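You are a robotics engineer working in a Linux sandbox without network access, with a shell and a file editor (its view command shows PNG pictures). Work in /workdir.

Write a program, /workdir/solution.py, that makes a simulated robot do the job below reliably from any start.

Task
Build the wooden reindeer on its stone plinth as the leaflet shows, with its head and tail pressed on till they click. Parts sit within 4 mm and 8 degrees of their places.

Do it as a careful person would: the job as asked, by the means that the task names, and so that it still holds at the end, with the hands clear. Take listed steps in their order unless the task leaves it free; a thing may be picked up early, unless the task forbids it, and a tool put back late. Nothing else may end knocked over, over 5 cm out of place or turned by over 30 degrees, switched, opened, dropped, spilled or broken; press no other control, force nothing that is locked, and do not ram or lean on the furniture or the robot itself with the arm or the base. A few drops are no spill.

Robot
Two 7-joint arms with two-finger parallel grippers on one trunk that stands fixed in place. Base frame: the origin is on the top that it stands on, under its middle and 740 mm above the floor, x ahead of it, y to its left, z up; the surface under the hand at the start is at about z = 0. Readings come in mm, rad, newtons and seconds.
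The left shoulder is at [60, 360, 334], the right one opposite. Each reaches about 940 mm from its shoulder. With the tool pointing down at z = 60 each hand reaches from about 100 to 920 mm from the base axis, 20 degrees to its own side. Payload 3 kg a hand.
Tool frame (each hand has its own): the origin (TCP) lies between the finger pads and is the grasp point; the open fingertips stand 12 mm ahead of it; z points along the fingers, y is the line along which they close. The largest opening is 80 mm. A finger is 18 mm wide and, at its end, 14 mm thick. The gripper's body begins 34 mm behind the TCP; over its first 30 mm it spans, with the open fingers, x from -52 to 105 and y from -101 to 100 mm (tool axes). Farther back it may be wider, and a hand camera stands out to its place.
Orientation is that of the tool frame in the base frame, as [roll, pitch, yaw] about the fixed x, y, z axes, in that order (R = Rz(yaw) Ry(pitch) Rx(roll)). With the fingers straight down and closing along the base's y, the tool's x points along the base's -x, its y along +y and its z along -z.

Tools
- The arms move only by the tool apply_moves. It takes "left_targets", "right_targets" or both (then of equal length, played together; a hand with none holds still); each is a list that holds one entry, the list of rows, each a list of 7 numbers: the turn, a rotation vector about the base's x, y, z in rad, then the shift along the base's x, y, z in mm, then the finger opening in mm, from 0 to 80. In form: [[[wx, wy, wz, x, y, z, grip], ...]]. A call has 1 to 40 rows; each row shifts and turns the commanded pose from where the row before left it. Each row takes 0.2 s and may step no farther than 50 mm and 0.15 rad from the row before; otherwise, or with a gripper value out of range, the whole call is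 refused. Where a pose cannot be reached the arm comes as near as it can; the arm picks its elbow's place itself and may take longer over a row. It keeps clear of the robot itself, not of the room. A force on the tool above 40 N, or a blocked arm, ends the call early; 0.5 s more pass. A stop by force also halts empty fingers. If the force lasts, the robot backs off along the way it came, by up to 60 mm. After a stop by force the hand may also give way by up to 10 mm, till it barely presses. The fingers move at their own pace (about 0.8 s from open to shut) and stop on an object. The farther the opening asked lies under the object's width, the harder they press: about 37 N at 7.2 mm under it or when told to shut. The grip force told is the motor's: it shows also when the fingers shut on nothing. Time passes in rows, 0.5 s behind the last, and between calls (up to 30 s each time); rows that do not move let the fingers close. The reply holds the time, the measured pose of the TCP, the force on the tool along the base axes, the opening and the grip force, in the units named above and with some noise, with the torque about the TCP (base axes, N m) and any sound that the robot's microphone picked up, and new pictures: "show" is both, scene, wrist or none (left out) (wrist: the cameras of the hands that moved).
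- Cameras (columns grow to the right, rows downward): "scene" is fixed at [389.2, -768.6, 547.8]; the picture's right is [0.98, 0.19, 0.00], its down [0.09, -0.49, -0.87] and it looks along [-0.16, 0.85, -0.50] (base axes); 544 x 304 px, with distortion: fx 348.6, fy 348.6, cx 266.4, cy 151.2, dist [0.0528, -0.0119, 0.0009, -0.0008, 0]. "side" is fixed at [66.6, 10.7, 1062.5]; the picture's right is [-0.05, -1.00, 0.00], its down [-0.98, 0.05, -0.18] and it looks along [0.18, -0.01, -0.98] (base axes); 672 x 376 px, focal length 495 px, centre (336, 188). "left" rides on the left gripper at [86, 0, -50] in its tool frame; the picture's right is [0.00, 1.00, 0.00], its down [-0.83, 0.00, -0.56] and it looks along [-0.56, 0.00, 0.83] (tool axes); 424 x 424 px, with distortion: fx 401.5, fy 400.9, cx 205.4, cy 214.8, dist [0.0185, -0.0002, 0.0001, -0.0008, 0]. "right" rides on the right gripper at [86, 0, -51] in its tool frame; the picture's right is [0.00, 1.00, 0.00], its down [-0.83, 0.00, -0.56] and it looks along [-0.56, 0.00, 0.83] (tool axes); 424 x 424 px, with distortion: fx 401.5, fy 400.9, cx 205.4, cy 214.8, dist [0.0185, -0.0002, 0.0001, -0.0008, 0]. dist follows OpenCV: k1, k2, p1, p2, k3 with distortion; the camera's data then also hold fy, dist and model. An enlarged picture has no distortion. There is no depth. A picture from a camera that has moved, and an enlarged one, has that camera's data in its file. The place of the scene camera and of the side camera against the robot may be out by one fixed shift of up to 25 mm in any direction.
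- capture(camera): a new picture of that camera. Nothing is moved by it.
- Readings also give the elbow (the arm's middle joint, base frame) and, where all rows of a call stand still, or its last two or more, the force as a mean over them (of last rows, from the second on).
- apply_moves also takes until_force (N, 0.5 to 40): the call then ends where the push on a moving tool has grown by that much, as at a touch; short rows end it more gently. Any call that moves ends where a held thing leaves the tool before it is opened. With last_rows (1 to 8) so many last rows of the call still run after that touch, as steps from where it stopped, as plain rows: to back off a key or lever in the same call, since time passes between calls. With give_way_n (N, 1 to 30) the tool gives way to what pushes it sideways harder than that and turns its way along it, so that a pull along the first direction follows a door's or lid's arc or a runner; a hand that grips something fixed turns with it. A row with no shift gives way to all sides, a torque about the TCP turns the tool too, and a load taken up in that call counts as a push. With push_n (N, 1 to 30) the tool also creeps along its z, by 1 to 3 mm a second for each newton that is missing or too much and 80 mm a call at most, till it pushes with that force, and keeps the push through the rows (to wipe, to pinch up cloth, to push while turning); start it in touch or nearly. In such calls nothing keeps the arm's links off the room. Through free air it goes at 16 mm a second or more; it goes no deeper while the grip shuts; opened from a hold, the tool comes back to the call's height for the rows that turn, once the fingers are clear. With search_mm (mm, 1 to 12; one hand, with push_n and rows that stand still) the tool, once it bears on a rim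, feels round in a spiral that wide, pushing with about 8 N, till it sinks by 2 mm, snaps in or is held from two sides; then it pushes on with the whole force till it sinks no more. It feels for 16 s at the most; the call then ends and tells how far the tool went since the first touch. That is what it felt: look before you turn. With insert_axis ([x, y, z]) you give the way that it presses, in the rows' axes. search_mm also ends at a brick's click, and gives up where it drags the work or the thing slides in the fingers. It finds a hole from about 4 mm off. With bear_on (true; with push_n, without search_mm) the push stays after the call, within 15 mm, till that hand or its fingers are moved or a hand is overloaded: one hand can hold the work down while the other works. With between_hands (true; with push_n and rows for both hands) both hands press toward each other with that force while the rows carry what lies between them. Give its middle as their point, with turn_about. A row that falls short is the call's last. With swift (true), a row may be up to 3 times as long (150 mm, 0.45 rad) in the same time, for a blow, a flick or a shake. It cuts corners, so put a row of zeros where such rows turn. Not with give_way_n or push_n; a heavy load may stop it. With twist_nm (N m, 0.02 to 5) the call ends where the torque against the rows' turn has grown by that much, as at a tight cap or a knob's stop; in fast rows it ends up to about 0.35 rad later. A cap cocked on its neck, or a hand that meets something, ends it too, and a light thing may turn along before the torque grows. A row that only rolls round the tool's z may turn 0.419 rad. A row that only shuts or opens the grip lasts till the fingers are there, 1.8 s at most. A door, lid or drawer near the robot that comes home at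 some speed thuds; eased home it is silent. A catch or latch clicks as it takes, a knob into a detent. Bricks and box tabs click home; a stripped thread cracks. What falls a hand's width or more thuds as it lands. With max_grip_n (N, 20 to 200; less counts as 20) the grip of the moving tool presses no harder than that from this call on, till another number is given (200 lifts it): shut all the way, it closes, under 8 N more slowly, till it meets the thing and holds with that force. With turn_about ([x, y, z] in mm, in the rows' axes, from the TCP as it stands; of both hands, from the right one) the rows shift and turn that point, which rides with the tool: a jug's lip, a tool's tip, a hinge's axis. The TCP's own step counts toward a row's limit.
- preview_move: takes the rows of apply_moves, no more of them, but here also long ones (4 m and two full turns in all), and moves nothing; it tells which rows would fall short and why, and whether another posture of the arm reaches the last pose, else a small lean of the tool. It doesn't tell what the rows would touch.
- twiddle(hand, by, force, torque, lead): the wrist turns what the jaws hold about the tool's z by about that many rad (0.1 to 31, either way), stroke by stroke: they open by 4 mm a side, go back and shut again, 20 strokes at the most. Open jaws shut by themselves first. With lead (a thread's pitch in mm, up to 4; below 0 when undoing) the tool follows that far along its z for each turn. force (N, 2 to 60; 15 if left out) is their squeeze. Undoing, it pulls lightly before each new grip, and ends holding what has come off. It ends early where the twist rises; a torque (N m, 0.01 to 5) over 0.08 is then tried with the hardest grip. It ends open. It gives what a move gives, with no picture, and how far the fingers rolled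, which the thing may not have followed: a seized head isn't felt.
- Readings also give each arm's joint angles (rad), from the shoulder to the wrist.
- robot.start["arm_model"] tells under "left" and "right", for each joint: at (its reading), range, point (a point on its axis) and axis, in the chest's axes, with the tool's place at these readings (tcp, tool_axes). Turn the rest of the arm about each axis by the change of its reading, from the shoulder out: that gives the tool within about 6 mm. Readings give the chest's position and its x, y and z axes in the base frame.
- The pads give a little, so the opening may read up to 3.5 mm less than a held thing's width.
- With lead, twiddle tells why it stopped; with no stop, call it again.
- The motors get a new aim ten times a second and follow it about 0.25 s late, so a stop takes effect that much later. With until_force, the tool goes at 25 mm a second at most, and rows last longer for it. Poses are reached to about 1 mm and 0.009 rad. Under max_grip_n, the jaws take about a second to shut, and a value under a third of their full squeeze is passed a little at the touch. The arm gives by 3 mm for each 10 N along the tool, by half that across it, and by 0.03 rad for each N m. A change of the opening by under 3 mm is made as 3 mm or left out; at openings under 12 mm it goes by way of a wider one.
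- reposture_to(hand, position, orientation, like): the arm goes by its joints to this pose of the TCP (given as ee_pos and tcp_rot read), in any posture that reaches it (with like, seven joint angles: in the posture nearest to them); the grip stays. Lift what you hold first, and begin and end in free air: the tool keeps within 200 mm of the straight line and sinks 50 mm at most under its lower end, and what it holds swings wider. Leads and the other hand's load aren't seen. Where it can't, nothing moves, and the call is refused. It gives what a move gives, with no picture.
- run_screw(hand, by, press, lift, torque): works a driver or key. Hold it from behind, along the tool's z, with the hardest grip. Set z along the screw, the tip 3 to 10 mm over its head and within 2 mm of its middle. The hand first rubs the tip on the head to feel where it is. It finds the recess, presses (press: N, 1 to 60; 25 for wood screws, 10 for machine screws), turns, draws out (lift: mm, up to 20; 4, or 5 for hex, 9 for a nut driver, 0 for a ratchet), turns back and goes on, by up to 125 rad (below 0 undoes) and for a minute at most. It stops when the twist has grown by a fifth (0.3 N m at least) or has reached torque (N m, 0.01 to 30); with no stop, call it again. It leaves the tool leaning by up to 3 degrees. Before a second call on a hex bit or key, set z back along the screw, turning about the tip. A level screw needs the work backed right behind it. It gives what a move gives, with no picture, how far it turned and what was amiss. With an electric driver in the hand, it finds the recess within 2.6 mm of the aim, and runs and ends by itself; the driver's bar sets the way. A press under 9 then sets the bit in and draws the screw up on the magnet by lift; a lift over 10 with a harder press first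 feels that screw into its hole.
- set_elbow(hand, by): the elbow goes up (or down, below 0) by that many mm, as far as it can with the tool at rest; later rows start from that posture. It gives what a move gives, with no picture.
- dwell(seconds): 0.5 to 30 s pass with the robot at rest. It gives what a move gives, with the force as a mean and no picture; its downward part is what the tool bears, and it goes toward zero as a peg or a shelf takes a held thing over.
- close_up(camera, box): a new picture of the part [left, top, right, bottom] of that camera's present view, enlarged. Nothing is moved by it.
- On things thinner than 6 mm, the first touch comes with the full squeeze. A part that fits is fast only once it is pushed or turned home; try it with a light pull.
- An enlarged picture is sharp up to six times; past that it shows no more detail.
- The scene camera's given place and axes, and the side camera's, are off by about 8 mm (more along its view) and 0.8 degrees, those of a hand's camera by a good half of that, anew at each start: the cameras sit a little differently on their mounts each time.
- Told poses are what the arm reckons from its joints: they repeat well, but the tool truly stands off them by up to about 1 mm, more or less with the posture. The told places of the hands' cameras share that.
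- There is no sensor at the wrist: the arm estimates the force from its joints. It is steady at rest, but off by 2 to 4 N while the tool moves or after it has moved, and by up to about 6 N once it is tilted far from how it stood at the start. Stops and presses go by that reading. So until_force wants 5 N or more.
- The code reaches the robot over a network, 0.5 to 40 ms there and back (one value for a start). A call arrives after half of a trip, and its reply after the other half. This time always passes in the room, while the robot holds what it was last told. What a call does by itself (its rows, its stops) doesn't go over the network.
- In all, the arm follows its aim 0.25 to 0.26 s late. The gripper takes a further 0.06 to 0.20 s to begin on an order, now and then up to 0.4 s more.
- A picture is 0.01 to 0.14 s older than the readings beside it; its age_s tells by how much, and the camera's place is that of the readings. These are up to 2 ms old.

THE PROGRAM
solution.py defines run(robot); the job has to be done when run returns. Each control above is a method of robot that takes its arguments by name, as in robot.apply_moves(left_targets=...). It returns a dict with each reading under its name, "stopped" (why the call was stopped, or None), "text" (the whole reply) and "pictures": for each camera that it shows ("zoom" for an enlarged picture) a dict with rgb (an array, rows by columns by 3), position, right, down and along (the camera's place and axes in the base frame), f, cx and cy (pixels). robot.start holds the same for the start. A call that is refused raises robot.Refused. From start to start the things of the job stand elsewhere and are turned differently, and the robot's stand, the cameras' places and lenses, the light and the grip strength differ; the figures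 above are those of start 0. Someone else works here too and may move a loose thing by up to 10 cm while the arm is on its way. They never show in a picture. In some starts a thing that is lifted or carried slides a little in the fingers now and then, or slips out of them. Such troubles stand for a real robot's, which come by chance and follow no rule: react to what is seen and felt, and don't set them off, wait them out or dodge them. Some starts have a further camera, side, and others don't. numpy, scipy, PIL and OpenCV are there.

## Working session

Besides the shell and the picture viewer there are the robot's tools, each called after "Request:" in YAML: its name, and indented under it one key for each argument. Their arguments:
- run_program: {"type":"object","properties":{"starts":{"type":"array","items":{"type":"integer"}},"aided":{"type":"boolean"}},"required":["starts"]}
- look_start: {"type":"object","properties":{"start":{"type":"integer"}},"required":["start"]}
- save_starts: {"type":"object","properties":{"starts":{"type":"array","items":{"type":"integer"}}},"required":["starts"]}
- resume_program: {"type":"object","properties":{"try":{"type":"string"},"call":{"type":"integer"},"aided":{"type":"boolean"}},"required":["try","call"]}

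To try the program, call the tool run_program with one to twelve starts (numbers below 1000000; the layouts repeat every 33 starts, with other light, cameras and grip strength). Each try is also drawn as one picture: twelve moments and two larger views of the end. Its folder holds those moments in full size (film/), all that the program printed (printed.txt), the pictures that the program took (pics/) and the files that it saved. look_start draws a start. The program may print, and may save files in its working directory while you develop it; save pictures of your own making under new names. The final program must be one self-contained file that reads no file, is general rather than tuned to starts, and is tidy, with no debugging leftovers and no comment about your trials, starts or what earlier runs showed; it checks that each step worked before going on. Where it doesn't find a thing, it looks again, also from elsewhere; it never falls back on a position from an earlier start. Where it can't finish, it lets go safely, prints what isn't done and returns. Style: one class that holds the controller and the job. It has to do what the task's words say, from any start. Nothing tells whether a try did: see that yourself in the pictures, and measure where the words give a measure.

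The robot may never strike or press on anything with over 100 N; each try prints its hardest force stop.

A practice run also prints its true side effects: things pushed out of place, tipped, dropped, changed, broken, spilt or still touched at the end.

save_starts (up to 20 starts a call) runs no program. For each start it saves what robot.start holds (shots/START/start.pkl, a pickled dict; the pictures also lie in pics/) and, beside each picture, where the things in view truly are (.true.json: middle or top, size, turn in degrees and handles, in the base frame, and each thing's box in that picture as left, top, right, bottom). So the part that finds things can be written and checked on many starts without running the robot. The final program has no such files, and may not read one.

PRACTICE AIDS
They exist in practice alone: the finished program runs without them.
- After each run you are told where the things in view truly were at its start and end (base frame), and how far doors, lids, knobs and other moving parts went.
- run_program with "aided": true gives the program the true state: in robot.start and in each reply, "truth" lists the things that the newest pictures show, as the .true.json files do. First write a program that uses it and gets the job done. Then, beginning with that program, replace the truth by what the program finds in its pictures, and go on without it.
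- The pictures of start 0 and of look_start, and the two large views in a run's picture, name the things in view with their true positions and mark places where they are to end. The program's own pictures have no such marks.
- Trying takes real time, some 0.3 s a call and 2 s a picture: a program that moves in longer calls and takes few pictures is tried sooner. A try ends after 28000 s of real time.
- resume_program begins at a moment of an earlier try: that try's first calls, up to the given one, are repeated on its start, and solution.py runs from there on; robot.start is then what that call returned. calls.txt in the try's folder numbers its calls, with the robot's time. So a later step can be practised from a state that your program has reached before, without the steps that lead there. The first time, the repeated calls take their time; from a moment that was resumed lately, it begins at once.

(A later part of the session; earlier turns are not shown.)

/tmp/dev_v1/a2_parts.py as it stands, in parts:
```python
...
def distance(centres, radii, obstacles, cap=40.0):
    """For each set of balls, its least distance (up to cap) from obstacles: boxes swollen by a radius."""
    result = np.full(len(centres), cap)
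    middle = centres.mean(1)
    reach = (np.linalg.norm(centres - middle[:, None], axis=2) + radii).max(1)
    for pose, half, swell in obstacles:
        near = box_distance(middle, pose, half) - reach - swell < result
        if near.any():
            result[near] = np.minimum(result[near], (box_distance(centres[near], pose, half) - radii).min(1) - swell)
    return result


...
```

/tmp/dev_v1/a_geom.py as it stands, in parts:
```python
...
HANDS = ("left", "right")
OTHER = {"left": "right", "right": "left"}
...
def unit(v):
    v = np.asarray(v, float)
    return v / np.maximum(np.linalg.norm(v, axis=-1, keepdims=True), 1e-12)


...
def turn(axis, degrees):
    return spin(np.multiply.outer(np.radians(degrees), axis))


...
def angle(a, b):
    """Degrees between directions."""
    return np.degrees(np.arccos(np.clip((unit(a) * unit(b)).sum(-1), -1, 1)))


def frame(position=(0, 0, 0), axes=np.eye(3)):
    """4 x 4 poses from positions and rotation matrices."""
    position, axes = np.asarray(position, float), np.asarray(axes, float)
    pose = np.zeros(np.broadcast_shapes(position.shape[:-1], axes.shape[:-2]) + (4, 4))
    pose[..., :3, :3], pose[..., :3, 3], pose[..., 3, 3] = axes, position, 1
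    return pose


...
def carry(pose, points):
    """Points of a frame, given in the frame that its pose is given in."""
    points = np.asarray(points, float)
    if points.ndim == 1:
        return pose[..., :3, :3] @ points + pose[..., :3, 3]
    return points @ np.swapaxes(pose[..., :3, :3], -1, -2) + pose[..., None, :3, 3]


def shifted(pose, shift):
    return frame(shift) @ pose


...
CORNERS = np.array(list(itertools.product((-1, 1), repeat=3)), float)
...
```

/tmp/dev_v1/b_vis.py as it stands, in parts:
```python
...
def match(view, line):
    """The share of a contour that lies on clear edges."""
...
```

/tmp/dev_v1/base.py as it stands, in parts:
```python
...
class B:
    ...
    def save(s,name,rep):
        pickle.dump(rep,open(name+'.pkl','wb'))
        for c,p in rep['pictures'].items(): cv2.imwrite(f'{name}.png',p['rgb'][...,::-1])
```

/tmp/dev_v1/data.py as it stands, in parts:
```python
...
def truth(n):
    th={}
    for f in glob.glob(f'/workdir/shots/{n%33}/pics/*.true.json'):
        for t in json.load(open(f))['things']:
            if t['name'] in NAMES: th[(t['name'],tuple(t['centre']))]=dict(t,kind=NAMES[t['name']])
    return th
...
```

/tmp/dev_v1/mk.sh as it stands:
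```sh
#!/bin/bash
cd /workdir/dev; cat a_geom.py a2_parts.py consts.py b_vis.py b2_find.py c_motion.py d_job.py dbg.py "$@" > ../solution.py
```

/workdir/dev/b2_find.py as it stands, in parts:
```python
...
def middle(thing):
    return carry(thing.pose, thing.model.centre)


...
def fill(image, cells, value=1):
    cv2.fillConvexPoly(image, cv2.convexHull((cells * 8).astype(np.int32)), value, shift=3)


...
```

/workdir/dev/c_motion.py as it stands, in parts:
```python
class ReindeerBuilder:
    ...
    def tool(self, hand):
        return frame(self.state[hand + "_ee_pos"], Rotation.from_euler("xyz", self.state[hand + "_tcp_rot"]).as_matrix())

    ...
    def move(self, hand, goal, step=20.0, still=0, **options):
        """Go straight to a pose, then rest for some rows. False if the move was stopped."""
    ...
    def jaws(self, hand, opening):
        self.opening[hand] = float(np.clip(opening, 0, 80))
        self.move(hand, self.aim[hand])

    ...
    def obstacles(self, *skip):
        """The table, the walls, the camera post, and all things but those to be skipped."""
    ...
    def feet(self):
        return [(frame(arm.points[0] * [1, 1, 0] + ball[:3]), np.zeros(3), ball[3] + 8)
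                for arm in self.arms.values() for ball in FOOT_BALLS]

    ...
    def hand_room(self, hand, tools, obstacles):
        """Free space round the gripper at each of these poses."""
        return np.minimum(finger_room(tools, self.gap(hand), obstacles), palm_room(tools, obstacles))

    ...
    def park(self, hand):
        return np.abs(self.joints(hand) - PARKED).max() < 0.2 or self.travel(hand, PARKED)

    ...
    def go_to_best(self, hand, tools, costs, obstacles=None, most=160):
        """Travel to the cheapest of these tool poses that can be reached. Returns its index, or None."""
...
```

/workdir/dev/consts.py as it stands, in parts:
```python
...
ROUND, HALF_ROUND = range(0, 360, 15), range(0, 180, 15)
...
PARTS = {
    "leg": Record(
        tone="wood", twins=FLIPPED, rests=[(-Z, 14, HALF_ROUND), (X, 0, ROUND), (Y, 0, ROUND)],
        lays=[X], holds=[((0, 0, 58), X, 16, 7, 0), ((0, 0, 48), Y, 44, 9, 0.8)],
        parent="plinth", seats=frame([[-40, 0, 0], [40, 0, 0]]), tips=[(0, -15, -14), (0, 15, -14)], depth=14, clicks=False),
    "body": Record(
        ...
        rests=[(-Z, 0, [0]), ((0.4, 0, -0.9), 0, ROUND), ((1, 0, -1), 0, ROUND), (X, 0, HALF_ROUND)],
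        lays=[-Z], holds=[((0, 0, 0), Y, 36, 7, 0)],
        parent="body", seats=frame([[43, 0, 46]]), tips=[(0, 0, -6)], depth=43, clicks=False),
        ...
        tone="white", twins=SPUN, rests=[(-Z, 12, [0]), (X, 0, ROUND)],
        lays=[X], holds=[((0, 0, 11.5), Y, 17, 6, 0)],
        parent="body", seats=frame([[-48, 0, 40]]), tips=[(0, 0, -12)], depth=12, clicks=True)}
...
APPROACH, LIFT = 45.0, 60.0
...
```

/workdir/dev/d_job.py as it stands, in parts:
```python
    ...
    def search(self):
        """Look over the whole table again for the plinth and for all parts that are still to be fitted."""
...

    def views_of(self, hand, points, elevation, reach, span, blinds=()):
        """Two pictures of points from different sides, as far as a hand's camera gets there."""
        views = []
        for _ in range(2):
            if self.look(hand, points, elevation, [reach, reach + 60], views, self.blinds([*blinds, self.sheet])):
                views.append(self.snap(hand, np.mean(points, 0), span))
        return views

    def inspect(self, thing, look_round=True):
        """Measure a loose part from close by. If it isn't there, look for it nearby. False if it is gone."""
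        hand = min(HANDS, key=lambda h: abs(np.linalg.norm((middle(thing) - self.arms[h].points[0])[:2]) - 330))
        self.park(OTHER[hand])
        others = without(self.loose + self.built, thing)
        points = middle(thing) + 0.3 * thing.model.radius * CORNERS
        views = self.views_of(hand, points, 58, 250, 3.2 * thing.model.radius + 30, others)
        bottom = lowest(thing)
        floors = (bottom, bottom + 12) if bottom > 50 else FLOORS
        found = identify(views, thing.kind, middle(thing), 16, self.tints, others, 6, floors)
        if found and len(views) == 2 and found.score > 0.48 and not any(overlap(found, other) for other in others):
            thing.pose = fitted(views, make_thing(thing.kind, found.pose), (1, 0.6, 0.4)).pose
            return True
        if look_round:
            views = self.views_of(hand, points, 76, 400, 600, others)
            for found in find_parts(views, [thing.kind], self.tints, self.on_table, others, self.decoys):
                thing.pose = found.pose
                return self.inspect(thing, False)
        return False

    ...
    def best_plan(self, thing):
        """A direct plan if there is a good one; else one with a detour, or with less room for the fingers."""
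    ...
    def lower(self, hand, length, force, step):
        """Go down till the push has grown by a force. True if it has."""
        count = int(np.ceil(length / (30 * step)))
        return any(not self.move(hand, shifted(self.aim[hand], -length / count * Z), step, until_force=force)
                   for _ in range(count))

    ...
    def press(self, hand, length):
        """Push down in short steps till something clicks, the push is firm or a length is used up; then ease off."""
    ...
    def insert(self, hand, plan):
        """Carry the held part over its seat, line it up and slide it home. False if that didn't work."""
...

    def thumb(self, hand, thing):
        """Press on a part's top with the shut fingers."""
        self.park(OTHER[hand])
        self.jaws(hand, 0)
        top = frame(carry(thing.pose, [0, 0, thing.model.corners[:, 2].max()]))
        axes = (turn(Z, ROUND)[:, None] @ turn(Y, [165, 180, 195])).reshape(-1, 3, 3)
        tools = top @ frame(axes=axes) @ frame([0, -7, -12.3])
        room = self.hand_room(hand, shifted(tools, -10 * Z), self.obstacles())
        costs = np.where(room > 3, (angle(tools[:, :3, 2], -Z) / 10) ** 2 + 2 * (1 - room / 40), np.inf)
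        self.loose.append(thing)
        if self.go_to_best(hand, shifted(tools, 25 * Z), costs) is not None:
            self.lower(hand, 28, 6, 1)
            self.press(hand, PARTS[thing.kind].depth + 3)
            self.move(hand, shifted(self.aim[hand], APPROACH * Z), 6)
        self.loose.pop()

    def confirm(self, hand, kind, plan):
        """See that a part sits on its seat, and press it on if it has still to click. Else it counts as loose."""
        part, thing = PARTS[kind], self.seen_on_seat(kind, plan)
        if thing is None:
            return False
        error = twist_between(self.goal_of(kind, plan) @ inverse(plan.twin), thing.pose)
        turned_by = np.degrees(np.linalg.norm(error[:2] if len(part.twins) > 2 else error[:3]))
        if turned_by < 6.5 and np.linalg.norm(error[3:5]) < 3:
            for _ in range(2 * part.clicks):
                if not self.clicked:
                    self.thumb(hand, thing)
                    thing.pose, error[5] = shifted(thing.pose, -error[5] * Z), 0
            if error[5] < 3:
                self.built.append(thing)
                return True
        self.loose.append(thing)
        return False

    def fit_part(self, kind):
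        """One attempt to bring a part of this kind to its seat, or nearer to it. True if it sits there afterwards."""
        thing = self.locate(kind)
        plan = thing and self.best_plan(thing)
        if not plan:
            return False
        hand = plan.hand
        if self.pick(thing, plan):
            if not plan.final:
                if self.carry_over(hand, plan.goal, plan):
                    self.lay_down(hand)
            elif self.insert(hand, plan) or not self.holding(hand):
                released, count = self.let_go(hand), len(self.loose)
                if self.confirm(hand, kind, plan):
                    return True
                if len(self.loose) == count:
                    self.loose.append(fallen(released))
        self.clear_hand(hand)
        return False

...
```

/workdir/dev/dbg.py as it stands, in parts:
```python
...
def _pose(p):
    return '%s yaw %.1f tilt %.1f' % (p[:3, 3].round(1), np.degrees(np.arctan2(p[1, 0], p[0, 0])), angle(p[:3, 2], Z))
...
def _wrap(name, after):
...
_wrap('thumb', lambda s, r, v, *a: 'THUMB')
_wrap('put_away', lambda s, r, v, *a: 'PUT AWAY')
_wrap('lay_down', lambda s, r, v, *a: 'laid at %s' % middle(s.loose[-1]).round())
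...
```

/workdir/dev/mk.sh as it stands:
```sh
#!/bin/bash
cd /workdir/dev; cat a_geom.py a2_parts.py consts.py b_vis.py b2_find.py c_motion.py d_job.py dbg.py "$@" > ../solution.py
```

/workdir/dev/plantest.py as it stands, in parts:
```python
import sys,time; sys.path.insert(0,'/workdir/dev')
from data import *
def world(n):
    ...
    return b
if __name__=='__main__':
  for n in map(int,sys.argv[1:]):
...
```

```bash
cd /workdir && sed -i 's/result = np.full(len(centres), cap)/result = np.full(len(centres), float(cap))/' dev/a2_parts.py; export OMP_NUM_THREADS=1 OPENBLAS_NUM_THREADS=1
./dev/mk.sh; (python3 dev/plantest.py $(seq 0 2 32) > /tmp/pa.txt 2>&1 &) ; timeout 560 python3 dev/plantest.py $(seq 1 2 31) > /tmp/pb.txt 2>&1; sleep 15; cat /tmp/pa.txt /tmp/pb.txt | sort -n
```

```text
0  ta:L4.4(33,60) 17s
1  co:NONE 33s
2  le:R6.9(1,0)->[ 570. -371.] le:R4.0(45,45) co:L4.4(35,15) he:L5.0(30,30) ta:R4.1(48,45) 15s
3  le:R7.1(29,60) ta:NONE 22s
4  le:R6.8(1,0)->[ 570. -191.] le:R3.9(45,45) co:L5.5(18,60) 17s
5  le:R7.5(16,15)->[ 570. -441.] le:R4.3(45,45) ta:R4.2(48,45) 14s
6  14s
7  ta:R5.9(12,15)->[210. 122.] ta:L3.5(45,45) 19s
8  ta:L5.0(18,75) 14s
9  ta:L6.8(3,0)->[250.  46.]TIGHT ta:R3.7(45,45) 20s
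10  le:L5.7(44,45) 17s
11  le:NONE 20s
12  le:R8.1(1,0)->[ 595. -101.] le:L4.7(45,45) 18s
13  co:L6.0(30,60) 13s
14  le:R7.1(1,0)->[ 635. -311.] le:R4.3(45,45) 17s
15  le:R7.7(14,75) 18s
16  ta:L5.7(18,75) 11s
17  le:R7.9(14,15)->[ 570. -561.] le:R3.9(45,45) ta:R6.5(18,75) 15s
18  le:R12.2(31,30)->[ 570. -515.]TIGHT le:R5.8(45,45) 16s
19  14s
20  co:R4.8(15,15) 17s
21  le:R5.8(14,75) 15s
22  14s
23  le:R7.4(1,0)->[ 590. -521.] le:R4.0(45,45) 20s
24  le:R4.3(44,45) ta:R4.2(33,60) 12s
25  13s
26  15s
27  16s
28  15s
29  le:R10.2(31,30)->[155. 114.] le:R4.3(45,45) 17s
30  co:L4.4(21,45) ta:R5.2(48,45) 11s
31  le:R6.5(1,0)->[ 445. -451.] le:R4.1(45,45) co:R5.5(18,60) ta:L6.8(3,90) 16s
32  le:R7.5(16,15)->[ 570. -515.] le:R4.3(45,45) 18s
```

```bash
cd /workdir && export OMP_NUM_THREADS=1 OPENBLAS_NUM_THREADS=1 && cat > /tmp/top.py <<'EOF'
import sys; sys.path.insert(0,'/workdir/dev')
from plantest import *
def top(b,centre,half=210,s=1.0,extra=()):
    N=int(2*half*s); im=np.full((N,N,3),(90,120,80),np.uint8)
    px=lambda p:(np.c_[-(p[:,1]-centre[1]),-(p[:,0]-centre[0])]*s+N/2)
    for pose,h,r in b.feet(): cv2.circle(im,tuple(px(pose[None,:3,3])[0].astype(int)),int(r*s),(230,230,230),1)
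    for pose,h,r in b.obstacles(b.sheet,*b.boards,*b.built,*b.loose)[4:7]: cv2.polylines(im,[cv2.convexHull(px(carry(pose,CORNERS*h)).astype(np.int32))],True,(200,100,100))
    for t,c in [(b.sheet,(255,255,255))]+[(x,(110,150,190)) for x in b.boards]+[(x,(170,170,170)) for x in b.built]+[(x,(30,60,140)) for x in b.loose]:
        for so in t.model.solids: fill(im,px(carry(t.pose,so.points)),c)
    return im
if __name__=='__main__':
  ims=[]
  for a in sys.argv[1:]:
    n,kind=a.split(':'); b=world(int(n)); t=min((t for t in b.loose if t.kind==kind),key=lambda t:t.pose[2,2])
    print(n,kind,middle(t).round(),[ (x['centre'],x['size'],x['yaw'],x['tilt']) for x in truth(int(n)).values() if x['kind']==kind])
    im=top(b,middle(t)); cv2.putText(im,a,(5,15),0,.5,(0,0,0)); ims.append(im)
  save(ims,3)
EOF
rm -f /tmp/m.png; python3 /tmp/top.py 1:collar 3:tail 11:leg 18:leg 29:leg 9:tail
```

```text
1 collar [ 311. -153.   17.] [([311.0, -153.0, 17.0], [35.0, 35.0, 12.0], -10.0, 90)]
3 tail [ 441. -193.    8.] [([441.0, -193.0, 8.0], [17.0, 17.0, 40.0], -31.0, 93)]
11 leg [114. 218.   8.] [([257.0, 283.0, 53.0], [16.0, 44.0, 98.0], -94.0, 0), ([114.0, 218.0, 8.0], [16.0, 44.0, 98.0], 54.0, 89)]
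18 leg [ 88. 220.   8.] [([272.0, 249.0, 53.0], [16.0, 44.0, 98.0], -89.0, 0), ([88.0, 220.0, 8.0], [16.0, 44.0, 98.0], 81.0, 89)]
29 leg [ 44. 173.   8.] [([200.0, 235.0, 53.0], [16.0, 44.0, 98.0], -90.0, 0), ([44.0, 173.0, 8.0], [16.0, 44.0, 98.0], 156.0, 89)]
9 tail [ 334. -386.    8.] [([334.0, -386.0, 8.0], [17.0, 17.0, 40.0], -174.0, 93)]
```

View /tmp/m.png

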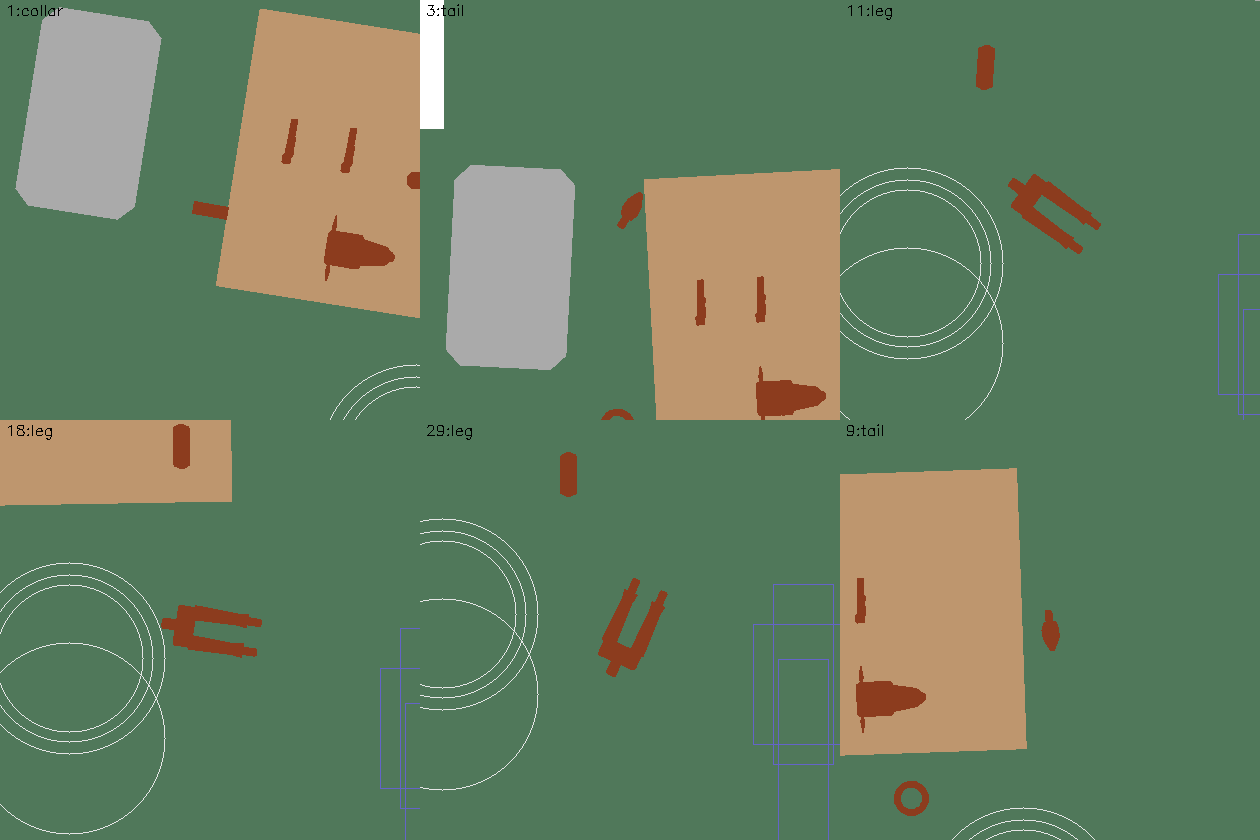

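```bash
cd /workdir && python3 - <<'EOF'
s=open('dev/consts.py').read()
s=s.replace("((0, 0, 48), Y, 44, 9, 0.8)]","((0, 0, 48), Y, 44, 9, 0.8), ((0, 0, 22), Y, 43, 9, 1.5)]")
s=s.replace("lays=[-Z], holds=[((0, 0, 0), Y, 36, 7, 0)]","lays=[-Z, X], holds=[((0, 0, 0), Y, 36, 7, 0), ((-9, 0, 0), Z, 12, 7, 2)]")
s=s.replace("holds=[((0, 0, 11.5), Y, 17, 6, 0)]","holds=[((0, 0, 11.5), Y, 17, 6, 0), ((0, 0, 8), Z, 40, 6, 2)]")
open('dev/consts.py','w').write(s)
s=open('dev/d_job.py').read()
a=s.index("    def thumb(self"); b=s.index("    def confirm(self")
s=s[:a]+'''    def touch(self, point, stroke, obstacles):
        """Set a hand's shut fingertips on a point, with room to make a stroke from there. Returns the hand, or None."""
        axes = (turn(Z, range(0, 360, 30))[:, None] @ turn(Y, [160, 180, 200])).reshape(-1, 3, 3)
        spots = [[0, -y, -12.3] for y in (-11, -7, 7, 11)]
        tools = (frame(point, axes)[:, None] @ frame(spots)).reshape(-1, 4, 4)
        for hand in self.handiest(point)[::-1]:
            self.park(OTHER[hand])
            self.jaws(hand, 0)
            room = np.minimum(*(self.hand_room(hand, at, obstacles) for at in (tools, shifted(tools, stroke))))
            lead = point - carry(tools, [0, 0, 12.3])
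            costs = (angle(tools[:, :3, 2], -Z) / 12) ** 2 + 8 / np.maximum(room, 1) \\
                + np.linalg.norm(lead - 7 * unit(stroke), axis=1) / 4
            if self.go_to_best(hand, shifted(tools, 30 * Z), np.where(room > 1.5, costs, np.inf)) is not None:
                self.lower(hand, 34, 6, 1.2)
                return hand
        return None

    def thumb(self, thing):
        """Press a part home with the shut fingertips."""
        self.loose.append(thing)
        hand = self.touch(carry(thing.pose, [0, 0, thing.model.corners[:, 2].max()]), -10 * Z, self.obstacles(thing))
        if hand:
            self.press(hand, PARTS[thing.kind].depth + 3)
            self.move(hand, shifted(self.aim[hand], APPROACH * Z), 6)
        self.loose.pop()

    def drag(self, thing):
        """Draw a part that the fingers can't get round toward free room, with the fingertips on its top."""
        points, obstacles = carry(thing.pose, thing.model.skin), self.obstacles(thing) + self.feet()
        top = points[points[:, 2] > points[:, 2].max() - 0.7].mean(0)
        ways = turn(Z, ROUND) @ X
        room = sum(distance(points + length * ways[:, None], 0.0, obstacles[1:], 100) for length in (10, 25, 50))
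        stroke = 30 * ways[room.argmax()]
        hand = self.touch(top, stroke, obstacles)
        if hand:
            self.move(hand, shifted(self.aim[hand], -1.2 * Z))
            self.move(hand, shifted(self.aim[hand], stroke), 2, until_force=14)
            self.move(hand, shifted(self.aim[hand], APPROACH * Z), 6)
            thing.pose = shifted(thing.pose, stroke / 2)

'''+s[b:]
s=s.replace("self.thumb(hand, thing)","self.thumb(thing)").replace("def confirm(self, hand, kind, plan)","def confirm(self, kind, plan)").replace("self.confirm(hand, kind, plan)","self.confirm(kind, plan)")
s=s.replace("""        hand = min(HANDS, key=lambda h: abs(np.linalg.norm((middle(thing) - self.arms[h].points[0])[:2]) - 330))
""","""        hand = self.handiest(middle(thing), 330)[0]
""")
s=s.replace("self.handiest(point)[::-1]","self.handiest(point, 520)")
s=s.replace('''    def views_of(''','''    def handiest(self, point, reach):
        """Both hands, first the one whose shoulder is more nearly at this reach from a point."""
        return sorted(HANDS, key=lambda hand: abs(np.linalg.norm((point - self.arms[hand].points[0])[:2]) - reach))

    def views_of(''')
s=s.replace("""        plan = thing and self.best_plan(thing)
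        if not plan:
            return False
""","""        if thing is None:
            return False
        plan = self.best_plan(thing)
        if plan is None:
            self.drag(thing)
            return False
""")
open('dev/d_job.py','w').write(s)
s=open('dev/dbg.py').read()
s=s.replace("_wrap('put_away'","_wrap('drag', lambda s, r, v, *a: 'DRAG')\n_wrap('touch', lambda s, r, v, *a: '%s %s' % (r, _pose(s.tool(r)) if r else ''))\n_wrap('put_away'")
open('dev/dbg.py','w').write(s)
EOF
export OMP_NUM_THREADS=1 OPENBLAS_NUM_THREADS=1
./dev/mk.sh; (python3 dev/plantest.py 1 3 9 31 > /tmp/pa.txt 2>&1 &) ; timeout 560 python3 dev/plantest.py 11 18 29 2 4 > /tmp/pb.txt 2>&1; sleep 15; cat /tmp/pa.txt /tmp/pb.txt | sort -n
```

```text
1  co:R6.8(15,0)->[ 590. -480.] co:R3.6(45,45) 49s
2  le:R7.2(1,0)->[ 570. -371.] le:R4.1(45,45) co:L4.3(35,15) he:L5.0(30,30) ta:R4.1(33,60) 20s
3  le:R7.1(14,15)->[ 590. -361.] le:R4.1(45,45) ta:NONE 32s
4  le:R6.8(1,0)->[ 570. -191.] le:R3.9(45,45) co:L5.6(18,60) 21s
9  ta:L8.9(3,15)->[250.  46.] ta:R3.7(45,45) 22s
11  le:R9.5(16,15)->[ 590. -461.] le:R4.3(45,45) 26s
18  le:R10.4(16,15)->[270. -35.] le:R5.5(30,60) 18s
29  le:R10.1(31,30)->[155. 114.] le:L4.3(45,45) 21s
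```

Request:
run_program:
  starts: [67,68,69,77]

```text
start 67: the program ran to its end; ended at 663 s after 480 calls; force stops 0; side effects: none; picture: runs/013_start67/film.png
truly, at the start (base frame, mm): stone plinth middle [408.0, -32.0, 11.0], turned 171.0 degrees; leg pair middle [267.0, 212.0, 53.0], turned -78.0 degrees; leg pair middle [252.0, 280.0, 53.0], turned -78.0 degrees; reindeer body middle [381.0, 320.0, 60.0], turned -163.0 degrees; red collar middle [311.0, -154.0, 17.0], turned -10.0 degrees; antler middle [380.0, -233.0, 44.0], turned -99.0 degrees; antler middle [371.0, -292.0, 44.0], turned -99.0 degrees; reindeer head middle [269.0, -303.0, 34.0], turned -99.0 degrees; white tail middle [341.0, -358.0, 26.0], turned -99.0 degrees; second reindeer parts board middle [353.0, -315.0, 13.0], turned -99.0 degrees; reindeer leaflet middle [615.0, 275.0, 133.0], turned -90.0 degrees; first reindeer parts board middle [333.0, 312.0, 9.0], turned -78.0 degrees
truly, at the end (base frame, mm): stone plinth middle [408.0, -32.0, 11.0], turned 171.0 degrees; leg pair middle [448.0, -38.0, 57.0], turned 171.0 degrees; leg pair middle [369.0, -26.0, 57.0], turned -10.0 degrees; reindeer body middle [409.0, -32.0, 134.0], turned 171.0 degrees; red collar middle [366.0, -25.0, 138.0], turned -114.0 degrees; antler middle [373.0, 2.0, 222.0], turned -8.0 degrees; antler middle [365.0, -53.0, 222.0], turned 172.0 degrees; reindeer head middle [350.0, -23.0, 180.0], turned 172.0 degrees; white tail middle [456.0, -40.0, 140.0], turned -177.0 degrees

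start 68: the program ran to its end; ended at 926 s after 591 calls; force stops 0; side effects: none; picture: runs/013_start68/film.png
truly, at the start (base frame, mm): stone plinth middle [371.0, -29.0, 11.0], turned -127.0 degrees; leg pair middle [261.0, 187.0, 53.0], turned -90.0 degrees; leg pair middle [133.0, 164.0, 8.0], turned -54.0 degrees; reindeer body middle [322.0, 305.0, 60.0], turned -17.0 degrees; red collar middle [141.0, -233.0, 17.0], turned 52.0 degrees; antler middle [304.0, -235.0, 44.0], turned -93.0 degrees; antler middle [301.0, -295.0, 44.0], turned -93.0 degrees; reindeer head middle [201.0, -317.0, 34.0], turned -93.0 degrees; white tail middle [339.0, -489.0, 8.0], turned -17.0 degrees; reindeer leaflet middle [621.0, 233.0, 133.0], turned -91.0 degrees; second reindeer parts board middle [286.0, -319.0, 13.0], turned -93.0 degrees
truly, at the end (base frame, mm): stone plinth middle [371.0, -29.0, 11.0], turned -127.0 degrees; leg pair middle [395.0, 4.0, 57.0], turned -126.0 degrees; leg pair middle [348.0, -61.0, 57.0], turned -126.0 degrees; reindeer body middle [372.0, -28.0, 134.0], turned -126.0 degrees; red collar middle [347.0, -63.0, 138.0], turned 10.0 degrees; antler middle [326.0, -45.0, 223.0], turned 53.0 degrees; antler middle [371.0, -78.0, 222.0], turned -127.0 degrees; reindeer head middle [337.0, -76.0, 180.0], turned -127.0 degrees; white tail middle [400.0, 10.0, 140.0], turned 21.0 degrees

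start 69: the program ran to its end; ended at 1039 s after 706 calls; force stops 2, the hardest at 93 N; side effects: none; picture: runs/013_start69/film.png
truly, at the start (base frame, mm): stone plinth middle [384.0, -73.0, 11.0], turned -3.0 degrees; leg pair middle [265.0, 144.0, 53.0], turned -90.0 degrees; leg pair middle [146.0, 243.0, 8.0], turned -5.0 degrees; reindeer body middle [412.0, 178.0, 60.0], turned -54.0 degrees; red collar middle [225.0, -180.0, 6.0], turned 24.0 degrees; antler middle [349.0, -263.0, 44.0], turned -87.0 degrees; antler middle [352.0, -323.0, 44.0], turned -87.0 degrees; reindeer head middle [254.0, -354.0, 34.0], turned -87.0 degrees; white tail middle [441.0, -193.0, 8.0], turned -31.0 degrees; reindeer leaflet middle [619.0, 204.0, 133.0], turned -91.0 degrees; second reindeer parts board middle [339.0, -349.0, 13.0], turned -87.0 degrees; first reindeer parts board middle [350.0, 230.0, 9.0], turned -90.0 degrees
truly, at the end (base frame, mm): stone plinth middle [384.0, -73.0, 11.0], turned -3.0 degrees; leg pair middle [424.0, -75.0, 57.0], turned 177.0 degrees; leg pair middle [447.0, 57.0, 8.0], turned -170.0 degrees; reindeer body middle [667.0, 12.0, 24.0], turned 127.0 degrees; red collar middle [613.0, -24.0, 6.0], turned -152.0 degrees; antler middle [341.0, -74.0, 26.0], turned 117.0 degrees; antler middle [181.0, -88.0, 10.0], turned -46.0 degrees; reindeer head middle [565.0, -76.0, 16.0], turned -168.0 degrees; white tail middle [441.0, -193.0, 8.0], turned -31.0 degrees
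ENDED BY ine 1890, in run
    try: b.build()
         ~~~~~~~^^
  File "solution.py", line 1775, in build
    raise RuntimeError(f"the {kind} could not be fitted")
RuntimeError: the antler could not be fitted

start 77: the program ran to its end; ended at 840 s after 522 calls; force stops 0; side effects: none; picture: runs/013_start77/film.png
truly, at the start (base frame, mm): stone plinth middle [385.0, 31.0, 11.0], turned 87.0 degrees; leg pair middle [257.0, 283.0, 53.0], turned -94.0 degrees; leg pair middle [114.0, 218.0, 8.0], turned 54.0 degrees; reindeer body middle [377.0, 355.0, 60.0], turned -115.0 degrees; red collar middle [153.0, -173.0, 6.0], turned 73.0 degrees; antler middle [349.0, -155.0, 44.0], turned -90.0 degrees; antler middle [349.0, -215.0, 44.0], turned -90.0 degrees; reindeer head middle [250.0, -242.0, 34.0], turned -90.0 degrees; white tail middle [330.0, -285.0, 26.0], turned -90.0 degrees; reindeer leaflet middle [618.0, 322.0, 133.0], turned -91.0 degrees; second reindeer parts board middle [335.0, -240.0, 13.0], turned -90.0 degrees
truly, at the end (base frame, mm): stone plinth middle [385.0, 31.0, 11.0], turned 87.0 degrees; leg pair middle [386.0, 71.0, 57.0], turned -92.0 degrees; leg pair middle [383.0, -8.0, 57.0], turned 88.0 degrees; reindeer body middle [385.0, 32.0, 134.0], turned -92.0 degrees; red collar middle [383.0, -12.0, 138.0], turned 133.0 degrees; antler middle [349.0, -155.0, 44.0], turned -90.0 degrees; antler middle [349.0, -215.0, 44.0], turned -90.0 degrees; reindeer head middle [250.0, -242.0, 34.0], turned -90.0 degrees; white tail middle [330.0, -285.0, 26.0], turned -90.0 degrees
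ENDED BY ine 1890, in run
    try: b.build()
         ~~~~~~~^^
  File "solution.py", line 1775, in build
    raise RuntimeError(f"the {kind} could not be fitted")
RuntimeError: the collar could not be fitted
```

```bash
cd /workdir && cat > dev/sum.py <<'EOF'
import sys,re,glob
for pat in sys.argv[1:]:
  for d in sorted(glob.glob('/workdir/runs/'+pat+'*')):
    print('==',d.split('/')[-1]); skip=False
    for l in open(d+'/trace.txt').read().split('\n'):
        m=re.match(r'(\d+) (\w+): (.*)',l)
        if not m:
            if re.search('STOP|REFUSED|PREVIEW|Error|real|thud|crack',l): print(l.strip()[:150].replace('; the commanded pose is now the measured one',''))
            continue
        n,k,t=m.groups(); nums=lambda key:[float(x) for x in re.search(key+r' \[([^\]]*)\]',t).group(1).split()]
        show=False
        if k=='calibrate': show=t.startswith('False') or min(nums('agree'))<.55
        elif k=='inspect': show=t.startswith('False') or min(nums('agree') or [0])<.42
        elif k=='best_plan': show=t.startswith(('None','DETOUR')) or float(re.search(r'cost (\S+)',t).group(1))>6; t=t.split(' goal')[0]
        elif k=='pick': show=t.startswith('False') or min(nums('agree'))<.5 or max(map(abs,nums('shift')))>3
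        elif k=='measure':
            h=nums('inhand'); show=t.startswith('False') or min(nums('agree'))<.45 or (max(map(abs,h[3:]))>4 or max(map(abs,h[:3]))>7) and not skip
            skip=skip or show; t=re.sub(r' base \[[^\]]*\]','',t)
        elif k=='align': show=max(map(abs,nums('off')[3:5]))>.6
        elif k=='lower': show=False
        elif k=='press': show='True' not in t
        elif k=='seen_on_seat': show=t.startswith('NONE') or min(nums('agree'))<.45 or max(map(abs,nums('off')[3:]))>1.3 or max(map(abs,nums('off')[:2]))>4.5
        elif k=='fit_part': show='FALSE' in t; skip=False
        elif k=='survey': show=False
        else: show=True
        if show: print(n,k,re.sub(r'\s+',' ',t)[:170])
EOF
python3 dev/sum.py 013_start67 013_start68 013_start77; python3 dev/sum.py 013_start69 | head -50
```

```text
== 013_start67
85 slide_home FAILED 
88 travel FAILED left [ 0.37 -0.09 0.08 2.61 0.74 0.69 -1.29] 
88 travel FAILED left [ 0.32 0.13 0.14 2.56 1.33 0.79 -0.95] 
88 travel FAILED left [ 0.32 0.21 0.05 2.6 1.57 0.91 -1.36] 
88 travel FAILED left [ 0.86 0.06 -0.18 2.66 1.8 0.41 -1.83] 
88 travel FAILED left [ 0.36 0.01 -0.39 2.72 1.11 0.93 -2.14] 
88 travel FAILED left [-0.11 0.3 -0.12 2.48 1.15 1.66 -0.24] 
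88 travel FAILED left [-0.16 0.24 -0.15 2.73 1.45 1.64 0.17] 
88 travel FAILED left [ 0.17 0.21 0.16 2.69 1.93 1.12 -0.24] 
88 travel FAILED left [ 0.22 0.1 0.15 2.29 0.63 1.14 -0.55] 
88 travel FAILED left [ 0.27 -0.28 0.16 2.47 0.33 1.05 -0.88] 
88 travel FAILED left [ 0.16 -0.08 0.08 2.32 0.56 1.33 -0.56] 
88 travel FAILED left [ 0.4 -0.52 0.18 2.77 0.12 0.64 -1.18] 
88 travel FAILED left [ 0.4 -0.32 0.06 2.59 0.19 0.64 -1.69] 
88 travel FAILED left [ 0.25 -0.06 0.14 2.22 0.22 1.15 -1.18] 
88 travel FAILED left [ 0.35 -0.25 0.25 2.72 1.47 0.71 0.28] 
88 travel FAILED left [ 0.21 -0.07 0.19 2.52 1.08 0.99 0.19] 
88 look FAILED (6s)
88 watch FAILED (6s)
97 align h 1.2 off [ 0.2 0.1 0.1 -0.4 0.7 15. ] 
STOP 99 apply_moves stopped in row 3 (right hand): it sank and bears again, or is held from two sides
188 measure False agree [0.16 0.25] inhand [-0.2 0.4 -0.4 0.7 -0.8 0.3] off [-0.2 0.2 0.1 0.3 -0.4 16. ] 
188 line_up FAILED (3s)
245 measure True agree [0.82 0.84 0.44] inhand [ 0.1 0.1 -0.1 -0.8 0. -0.5] off [ 0.7 -0.3 0.1 -0.3 0.2 51.3] 
253 measure True agree [0.44 0.81] inhand [ 0.1 0.4 -0.1 -0.8 -0. -0.9] off [-0.3 0.2 0. 0.8 -0.4 44.8] 
348 travel FAILED left [-0.41 1.57 0.82 2.89 2.26 2.22 -1.52] 
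348 travel FAILED left [-0.06 -1.28 2.11 2.92 -1.88 0.87 0.03] 
348 travel FAILED left [ 0.11 -1.5 1.97 2.92 -2.22 0.48 0.38] 
348 travel FAILED left [ 0.14 -1.61 2.1 2.91 -1.91 0.47 0.9 ] 
348 travel FAILED left [ 0.84 -0.01 0.6 2.5 -1.29 1.19 -2.6 ] 
348 travel FAILED left [ 1.35 1.32 -0.09 0.68 -0.87 2.61 -0.21] 
348 travel FAILED left [-0.37 1.55 0.77 2.87 2.21 2.29 -0.79] 
348 travel FAILED left [-1.47 -1.27 1.84 0.8 0.52 2.37 0.96] 
348 travel FAILED left [ 0.96 -0.62 -0.3 2.87 -2.57 -0.12 -3.52] 
407 align h 1.2 off [ 0.2 -0.1 -0.3 0.2 0.8 13.3] 
408 slide_home FAILED 
real 806 cpu 100
== 013_start68
48 inspect True left leg mid [133.6 163.5 9.3] [113. 191.7 8.7] yaw -41.5 tilt 89.1 agree [0.43 0.38] 
48 best_plan DETOUR right cost 7.1 w 44 hold [-7.8 -0. 45. ] slant 1 0
66 lay_down laid at [190. 13. 9.] 
66 fit_part leg FALSE (8s)
105 align h 1.2 off [-0.4 0.1 -0.2 -0.9 0.4 15.1] 
137 travel FAILED left [-0.31 0.07 1.47 2.9 -2.47 0.8 -2.03] 
183 travel FAILED left [ 0.72 -0.34 0.4 2.89 -2.14 0.29 -3.21] 
PREVIEW left hand would fall short: row 1, 2, 3, 4 (row 1: the arm would meet the robot's body; short by 8.0 mm and 0.0 rad; no clear posture reaches 
215 pick False gap 47.9 force [-0.3 1.9 1.7] shift [-0.96 0.42 1.1 ] agree [0.79] 
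215 fit_part collar FALSE (11s)
PREVIEW left hand would fall short: row 1, 2, 3, 4 (row 1: the arm would meet the robot's body; short by 11.0 mm and 0.017 rad; no clear posture reach
229 pick False gap 47.9 force [-0.2 -0.4 2.5] shift [-1.69 -0.08 -0.61] agree [0.7] 
229 fit_part collar FALSE (10s)
235 best_plan DETOUR left cost 8.3 w 36 hold [-7.8 0. 6. ] slant 42 0
256 lay_down laid at [190. 12. 18.] 
256 fit_part collar FALSE (27s)
282 measure True agree [0.38 0.73] inhand [ 1.2 3.8 0.1 2.3 -0.5 1.5] off [-0.1 4.2 -0.9 -4.9 2.4 72.6] 
296 slide_home FAILED 
317 align h 1.2 off [-0.2 0.2 -0.2 -0.2 0.7 44.1] 
PREVIEW left hand would fall short: row 2, 3, 4 (row 2: the arm would meet the robot's body; short by 6.0 mm and 0.0 rad; another posture of the arm r
335 pick False gap 79.7 force [ 0.5 -0.3 -0.3] shift [-0.19 0.05 0.83] agree [0.75] 
335 fit_part head FALSE 
354 travel FAILED right [ 1.46 -0.08 -0.07 2.54 -1.01 1.24 -2.49] 
354 travel FAILED right [ 0.65 0.2 0.83 2.16 -0.65 1.73 1.36] 
363 travel FAILED right [ 0.62 0.21 0.87 2.15 -0.65 1.74 1.37] 
363 travel FAILED right [ 1.36 -0.34 -0.02 2.78 -1. 1.04 1.81] 
363 travel FAILED right [ 0.78 -0.45 0.46 2.78 -0.61 0.85 1.4 ] 
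363 travel FAILED right [ 0.56 -0.11 0.82 2.54 -0.95 1.17 -2.53] 
363 travel FAILED right [ 1.5 0.28 -0.14 2.16 -0.79 1.54 -2.48] 
363 travel FAILED right [ 1.13 0.43 0.32 2.08 -0.98 1.83 -1.66] 
373 measure False agree [0.61 0.24] inhand [-0.3 0.1 -0. -0.3 0.3 0.4] off [ 0.1 0.1 -0.2 0.1 -0. 13. ] 
373 line_up FAILED (6s)
407 travel FAILED left [ 2.36 -0.3 0.41 2.68 0.37 2.07 0.14] 
407 travel FAILED left [-2.01 -1.02 -0.65 2.72 -0.19 1.89 -0.69] 
409 inspect False left antler mid [109. 555.1 49.1] [126. 562.6 22.9] yaw 91.0 tilt 15.3 agree [0.04 0.08 0.04 0.18] (3s)
427 search [372. -29.5 22.2] yaw 53.8 tilt 0.2
427 fit_part antler FALSE (13s)
451 measure False agree [0.3 0.2] inhand [ 0. 0. 0. 0. 0. -0.] off [-0. 0. 0.1 -0.4 0.1 37.8] 
STOP 529 reposture_to stopped (right hand): the held thing left the tool
529 travel FAILED right [ 0.79 0.42 0.08 1.54 -0.09 1.96 -3.21] 
529 carry_over FAILED 
533 seen_on_seat NONE 
533 fit_part tail FALSE (5s)
545 inspect True right tail mid [ 237.6 -339.2 26.2] [ 232.5 -345.4 26.6] yaw -96.4 tilt 93.3 agree [0. 0. 0.41 0.45 0.63 0.62] 
557 travel FAILED left [ 0.42 -0.03 0.87 2.6 -1.2 1.05 1.13] 
557 travel FAILED left [ 0.56 -0.27 0.72 2.63 -0.64 0.85 1.5 ] 
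557 travel FAILED left [-0.01 -0.52 1.11 2.85 -0.42 0.25 0.92] 
557 travel FAILED left [ 0.83 -0.48 0.33 2.9 -0.86 0.58 1.28] 
566 travel FAILED left [ 0.55 -0.26 0.73 2.63 -0.65 0.84 1.5 ] 
566 travel FAILED left [ 1.15 -0.17 -0.05 2.77 -1.88 0.69 -2.42] 
566 travel FAILED left [ 0.2 -0.51 0.98 2.7 0.07 0.52 1.7 ] 
566 travel FAILED left [ 0.9 -0.12 0.33 2.82 -2. 0.92 -1.49] 
566 travel FAILED left [ 1.19 -0.22 0.13 2.63 -0.9 1.09 0.76] 
566 travel FAILED left [-0.03 -0.52 1.12 2.84 -0.43 0.24 0.93] 
566 travel FAILED left [-0.24 -0.45 1.52 2.64 -0.86 0.71 0.92] 
566 travel FAILED left [ 0.77 -0.48 0.38 2.9 -0.84 0.56 1.26] 
566 travel FAILED left [ 0.82 -0.72 0.43 2.84 -0.21 0.85 0.7 ] 
566 travel FAILED left [ 1.02 -0.52 0.04 2.9 2.2 0.06 -0.69] 
566 travel FAILED left [ 0.44 -0.17 0.79 2.85 -1.78 0.86 1.48] 
566 travel FAILED left [ 1.41 0.23 0.04 2.79 -1.8 1.48 1.19] 
real 1138 cpu 183
== 013_start77
48 best_plan DETOUR right cost 9.5 w 43 hold [-9.2 0. 19.5] slant 16 15
67 lay_down laid at [ 590. -428. 12.] 
67 fit_part leg FALSE (7s)
STOP 84 reposture_to stopped (right hand): the held thing left the tool
NOTE 84 [('heard', 'thud'), ('stopped (right hand)', 'the held thing left the tool')]
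84 travel FAILED right [ 0.73 0.74 0.4 1.58 -0.54 1.66 -3.35] 
84 carry_over FAILED 
88 seen_on_seat NONE 
88 fit_part leg FALSE 
100 inspect False right leg mid [ 537.1 -534.1 7.6] [ 541.6 -499.4 6.7] yaw -49.4 tilt 88.6 agree [0.51 0.58] 
100 inspect False right leg mid [ 537.1 -534.1 7.6] [ 541.6 -499.4 6.7] yaw -49.4 tilt 88.6 agree [0.53 0.62 0.72 0.63 0.51 0.58] 
118 search [385. 31.4 22.1] yaw 87.2 tilt 0.1
118 fit_part leg FALSE (20s)
131 inspect True right leg mid [ 537.1 -534. 8.3] [ 541.6 -499.3 7.5] yaw -88.3 tilt 88.7 agree [0.32 0.43 0.7 0.66 0.43 0.47] 
131 best_plan DETOUR right cost 7.3 w 43 hold [-7.8 0. 22. ] slant 1 0
149 lay_down laid at [ 590. -428. 8.] 
149 fit_part leg FALSE (7s)
167 travel FAILED left [ 1.2 0.42 0.2 2.2 -1.02 1.09 -3.21] 
167 travel FAILED left [ 1.21 0.32 0.22 2.41 -1.4 1.04 -2.27] 
167 travel FAILED left [ 0.73 -0. 0.46 2.71 -1.89 0.56 -2.19] 
167 travel FAILED left [ 1.64 1.58 -1.44 1.12 1.03 2.11 1.96] 
175 travel FAILED left [ 1.2 0.33 0.11 2.48 -1.55 0.96 -2.19] 
175 travel FAILED left [ 1.06 0.33 0.37 2.42 -1.44 1.09 -2.26] 
175 travel FAILED left [-0.35 -0.77 1.82 2.91 0.03 -0.3 -3.5 ] 
175 travel FAILED left [-1.52 -1.6 1.52 1.08 1.27 2.15 1.96] 
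175 travel FAILED left [ 1.09 0.35 0.3 2.26 -1.21 1.22 -1.47] 
175 travel FAILED left [ 1.64 1.3 -1.13 0.92 0.72 1.94 1.96] 
175 travel FAILED left [ 1.64 1.57 -1.43 1.12 1.02 2.1 1.96] 
175 travel FAILED left [ 0.23 -0.44 1.04 2.84 -2.71 -0.01 -2.35] 
175 travel FAILED left [ 1.24 0.62 0.23 2.23 -1.35 1.53 -0.27] 
175 travel FAILED left [ 0.66 0.6 0.84 2.21 -1.13 1.57 1.52] 
175 travel FAILED left [-1.51 -1.32 2.07 0.99 0.48 2.14 0.22] 
175 travel FAILED left [ 0.88 -1.57 2.14 2.86 -2.7 -0.39 1.17] 
226 travel FAILED left [ 1.44 -0. -0.13 2.9 -1.94 0.85 -2.05] 
226 travel FAILED left [-0.26 -1.23 2.1 2.86 2.74 0.44 -1.47] 
236 measure False agree [0.26 0.2 ] inhand [-0.3 0.1 -0.9 -1.2 0.5 1.1] off [ 0.4 -0.2 -0. -0.2 1.1 15.6] 
236 line_up FAILED (4s)
285 measure False agree [0.3 0.25 0.34] inhand [-0.3 0.4 0.7 1.5 -0.3 0.8] off [ 0. -0.1 -0.2 0.4 -0.2 23.3] 
285 line_up FAILED 
350 seen_on_seat NONE 
350 fit_part collar FALSE (14s)
360 inspect False right collar mid [384.1 -11.5 15.1] [384.1 -11.5 15.1] yaw -91.8 tilt 179.7 agree [0.04 0.07 0.11 0.13] 
378 search [385.1 32. 22. ] yaw 87.1 tilt 0.5
378 fit_part collar FALSE (19s)
396 search [385.1 32. 22. ] yaw 87.1 tilt 0.5
396 fit_part collar FALSE (16s)
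414 search [385.1 32. 22. ] yaw 87.1 tilt 0.5
414 fit_part collar FALSE (22s)
432 search [385.1 32. 22. ] yaw 87.1 tilt 0.5
432 fit_part collar FALSE (11s)
450 search [385.1 32. 22. ] yaw 87.1 tilt 0.5
450 fit_part collar FALSE (15s)
468 search [385.1 32. 22. ] yaw 87.1 tilt 0.5
468 fit_part collar FALSE (15s)
486 search [385.1 32. 22. ] yaw 87.1 tilt 0.5
486 fit_part collar FALSE (10s)
504 search [384.7 29.5 22.3] yaw 87.4 tilt 0.1
504 fit_part collar FALSE (14s)
522 search [384.7 29.5 22.3] yaw 87.4 tilt 0.1
522 fit_part collar FALSE (19s)
raise RuntimeError(f"the {kind} could not be fitted")
RuntimeError: the collar could not be fitted
real 891 cpu 250
== 013_start69
49 inspect True left leg mid [146.6 242.1 9.3] [111.7 245. 8.6] yaw 11.7 tilt 88.9 agree [0.43 0.38] 
49 best_plan right cost 6.8 w 44 hold [-8.2 0. 52.8] slant 29 60
REFUSED reposture_to it found no way there; nothing moved
66 travel FAILED right [ 1.27 0.06 -0.18 2.77 -1.81 0.93 -3.49] 
66 carry_over FAILED 
72 lay_down laid at [190. -20. 11.] 
72 put_away PUT AWAY 
72 fit_part leg FALSE (8s)
84 inspect True right leg mid [190.5 -19.3 10. ] [166.1 -44.3 9.3] yaw 49.5 tilt 89.0 agree [0.36 0.33] 
84 inspect True right leg mid [190.5 -19.3 10. ] [166.1 -44.3 9.3] yaw 49.5 tilt 89.0 agree [0.53 0.22 0.53 0.69 0.36 0.33] 
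116 measure False agree [0.16 0.36] inhand [ 0.8 -0.2 -0.2 -2.8 0. -0.3] off [-0.4 -0. 0.1 0.9 -0.7 15.6] 
116 line_up FAILED (3s)
133 align h 1.2 off [-0.4 -0. 0.2 -0.3 -0.8 14.8] 
224 measure False agree [0.15 0.15] inhand [0. 0. 0. 0. 0. 0.] off [-0.2 -0.1 -0. -0.4 0.2 40.3] 
278 measure True agree [0.57 0.31] inhand [ 0.8 2.5 0.3 4.5 -1.2 3.8] off [ 2.2 0.4 0.6 -0.2 5.5 74.8] 
292 align h 1.2 off [ 0. -0.2 0.3 0.2 -0.9 44.1] 
362 inspect True right antler mid [ 349. -264.1 44.3] [ 329.7 -265.1 18.6] yaw -87.2 tilt 3.1 agree [0.52 0.31 0.58 0.4 0.6 0.64] (5s)
380 measure True agree [0.67 0.52] inhand [-1.7 0.1 -0.2 0.8 4.4 0.8] off [ 1.4 0.2 0.3 -1.2 -2.9 36.8] 
383 travel FAILED left [ 0.31 1.32 1.57 0.79 -0.88 2.19 -2.75] 
383 travel FAILED left [-0. 1.11 1.17 1.27 -0.17 1.86 -3.41] 
403 seen_on_seat NONE 
403 fit_part antler FALSE (12s)
430 measure True agree [0.43 0.43] inhand [ 9. 0.9 -0.6 0.6 -8.3 1.8] off [-8.5 -1.6 0.5 0.1 -2. 38.9] 
435 measure True agree [0.45 0.35 0.54] inhand [-0.5 -0.2 -1.6 0.4 0.1 0.1] off [12.8 -0.6 1.3 0. -0.6 25.5] 
443 measure False agree [0.19 0.26] inhand [-0.5 -0.2 -1.6 0.4 0.1 0.1] off [ 0. -0.3 -0.2 0.3 -0.4 13.6] 
443 line_up FAILED 
448 measure False agree [0.14 0.17 0.1 ] inhand [-0.5 -0.2 -1.6 0.4 0.1 0.1] off [ 0. -0.3 -0.1 0.1 -0. 21.1] 
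448 line_up FAILED 
453 measure False agree [0.11 0.13 0.21] inhand [-0.5 -0.2 -1.6 0.4 0.1 0.1] off [ 0. 0.2 -0.2 -0.3 -0.2 20.3] 
453 line_up FAILED 
458 measure True agree [0.53 0.24 0.54] inhand [-5.5 -0.1 -1.8 -0.3 2.4 -0.1] off [ 4.8 -0.9 3.8 3.7 0.7 19. ] 
466 measure False agree [0.06 0.47] inhand [-5.5 -0.1 -1.8 -0.3 2.4 -0.1] off [ 0.4 -0.4 0.1 -0.4 -0.4 13.8] 
466 line_up FAILED 
474 lay_down laid at [ 170. -100. 38.] 
474 put_away PUT AWAY 
474 fit_part antler FALSE (14s)
491 inspect False right antler mid [179. -83.4 20.7] [ 158.3 -107.2 14.4] yaw 123.4 tilt 98.7 agree [0.28 0.13] 
491 inspect False right antler mid [179. -83.4 20.7] [ 158.3 -107.2 14.4] yaw 123.4 tilt 98.7 agree [0.12 0.17 0.3 0.59 0.28 0.13] (4s)
509 search [385.3 -75.2 23.5] yaw 177.4 tilt 0.2
509 fit_part antler FALSE (15s)
522 inspect False right antler mid [178.4 -79.9 34.8] [193.7 -73.6 7.2] yaw 132.4 tilt 12.5 agree [0.03 0.06] 
522 inspect False right antler mid [178.4 -79.9 34.8] [193.7 -73.6 7.2] yaw 132.4 tilt 12.5 agree [0. 0.15 0.28 0.51 0.03 0.06] (9s)
541 search [385.3 -75.2 23.5] yaw 177.4 tilt 0.2
541 fit_part antler FALSE (17s)
543 travel FAILED left [-2.69 0.09 -0.59 2.77 0.57 1.61 0.11] 
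543 travel FAILED left [ 2.74 -0.03 0.35 2.8 0.66 1.52 0.69] 
543 travel FAILED left [-2.09 0.16 -1.07 2.75 0.42 1.53 -1.09] 
543 travel FAILED left [ 2.21 -0.04 0.76 2.88 0.78 1.39 1.28] 
543 look FAILED 
```

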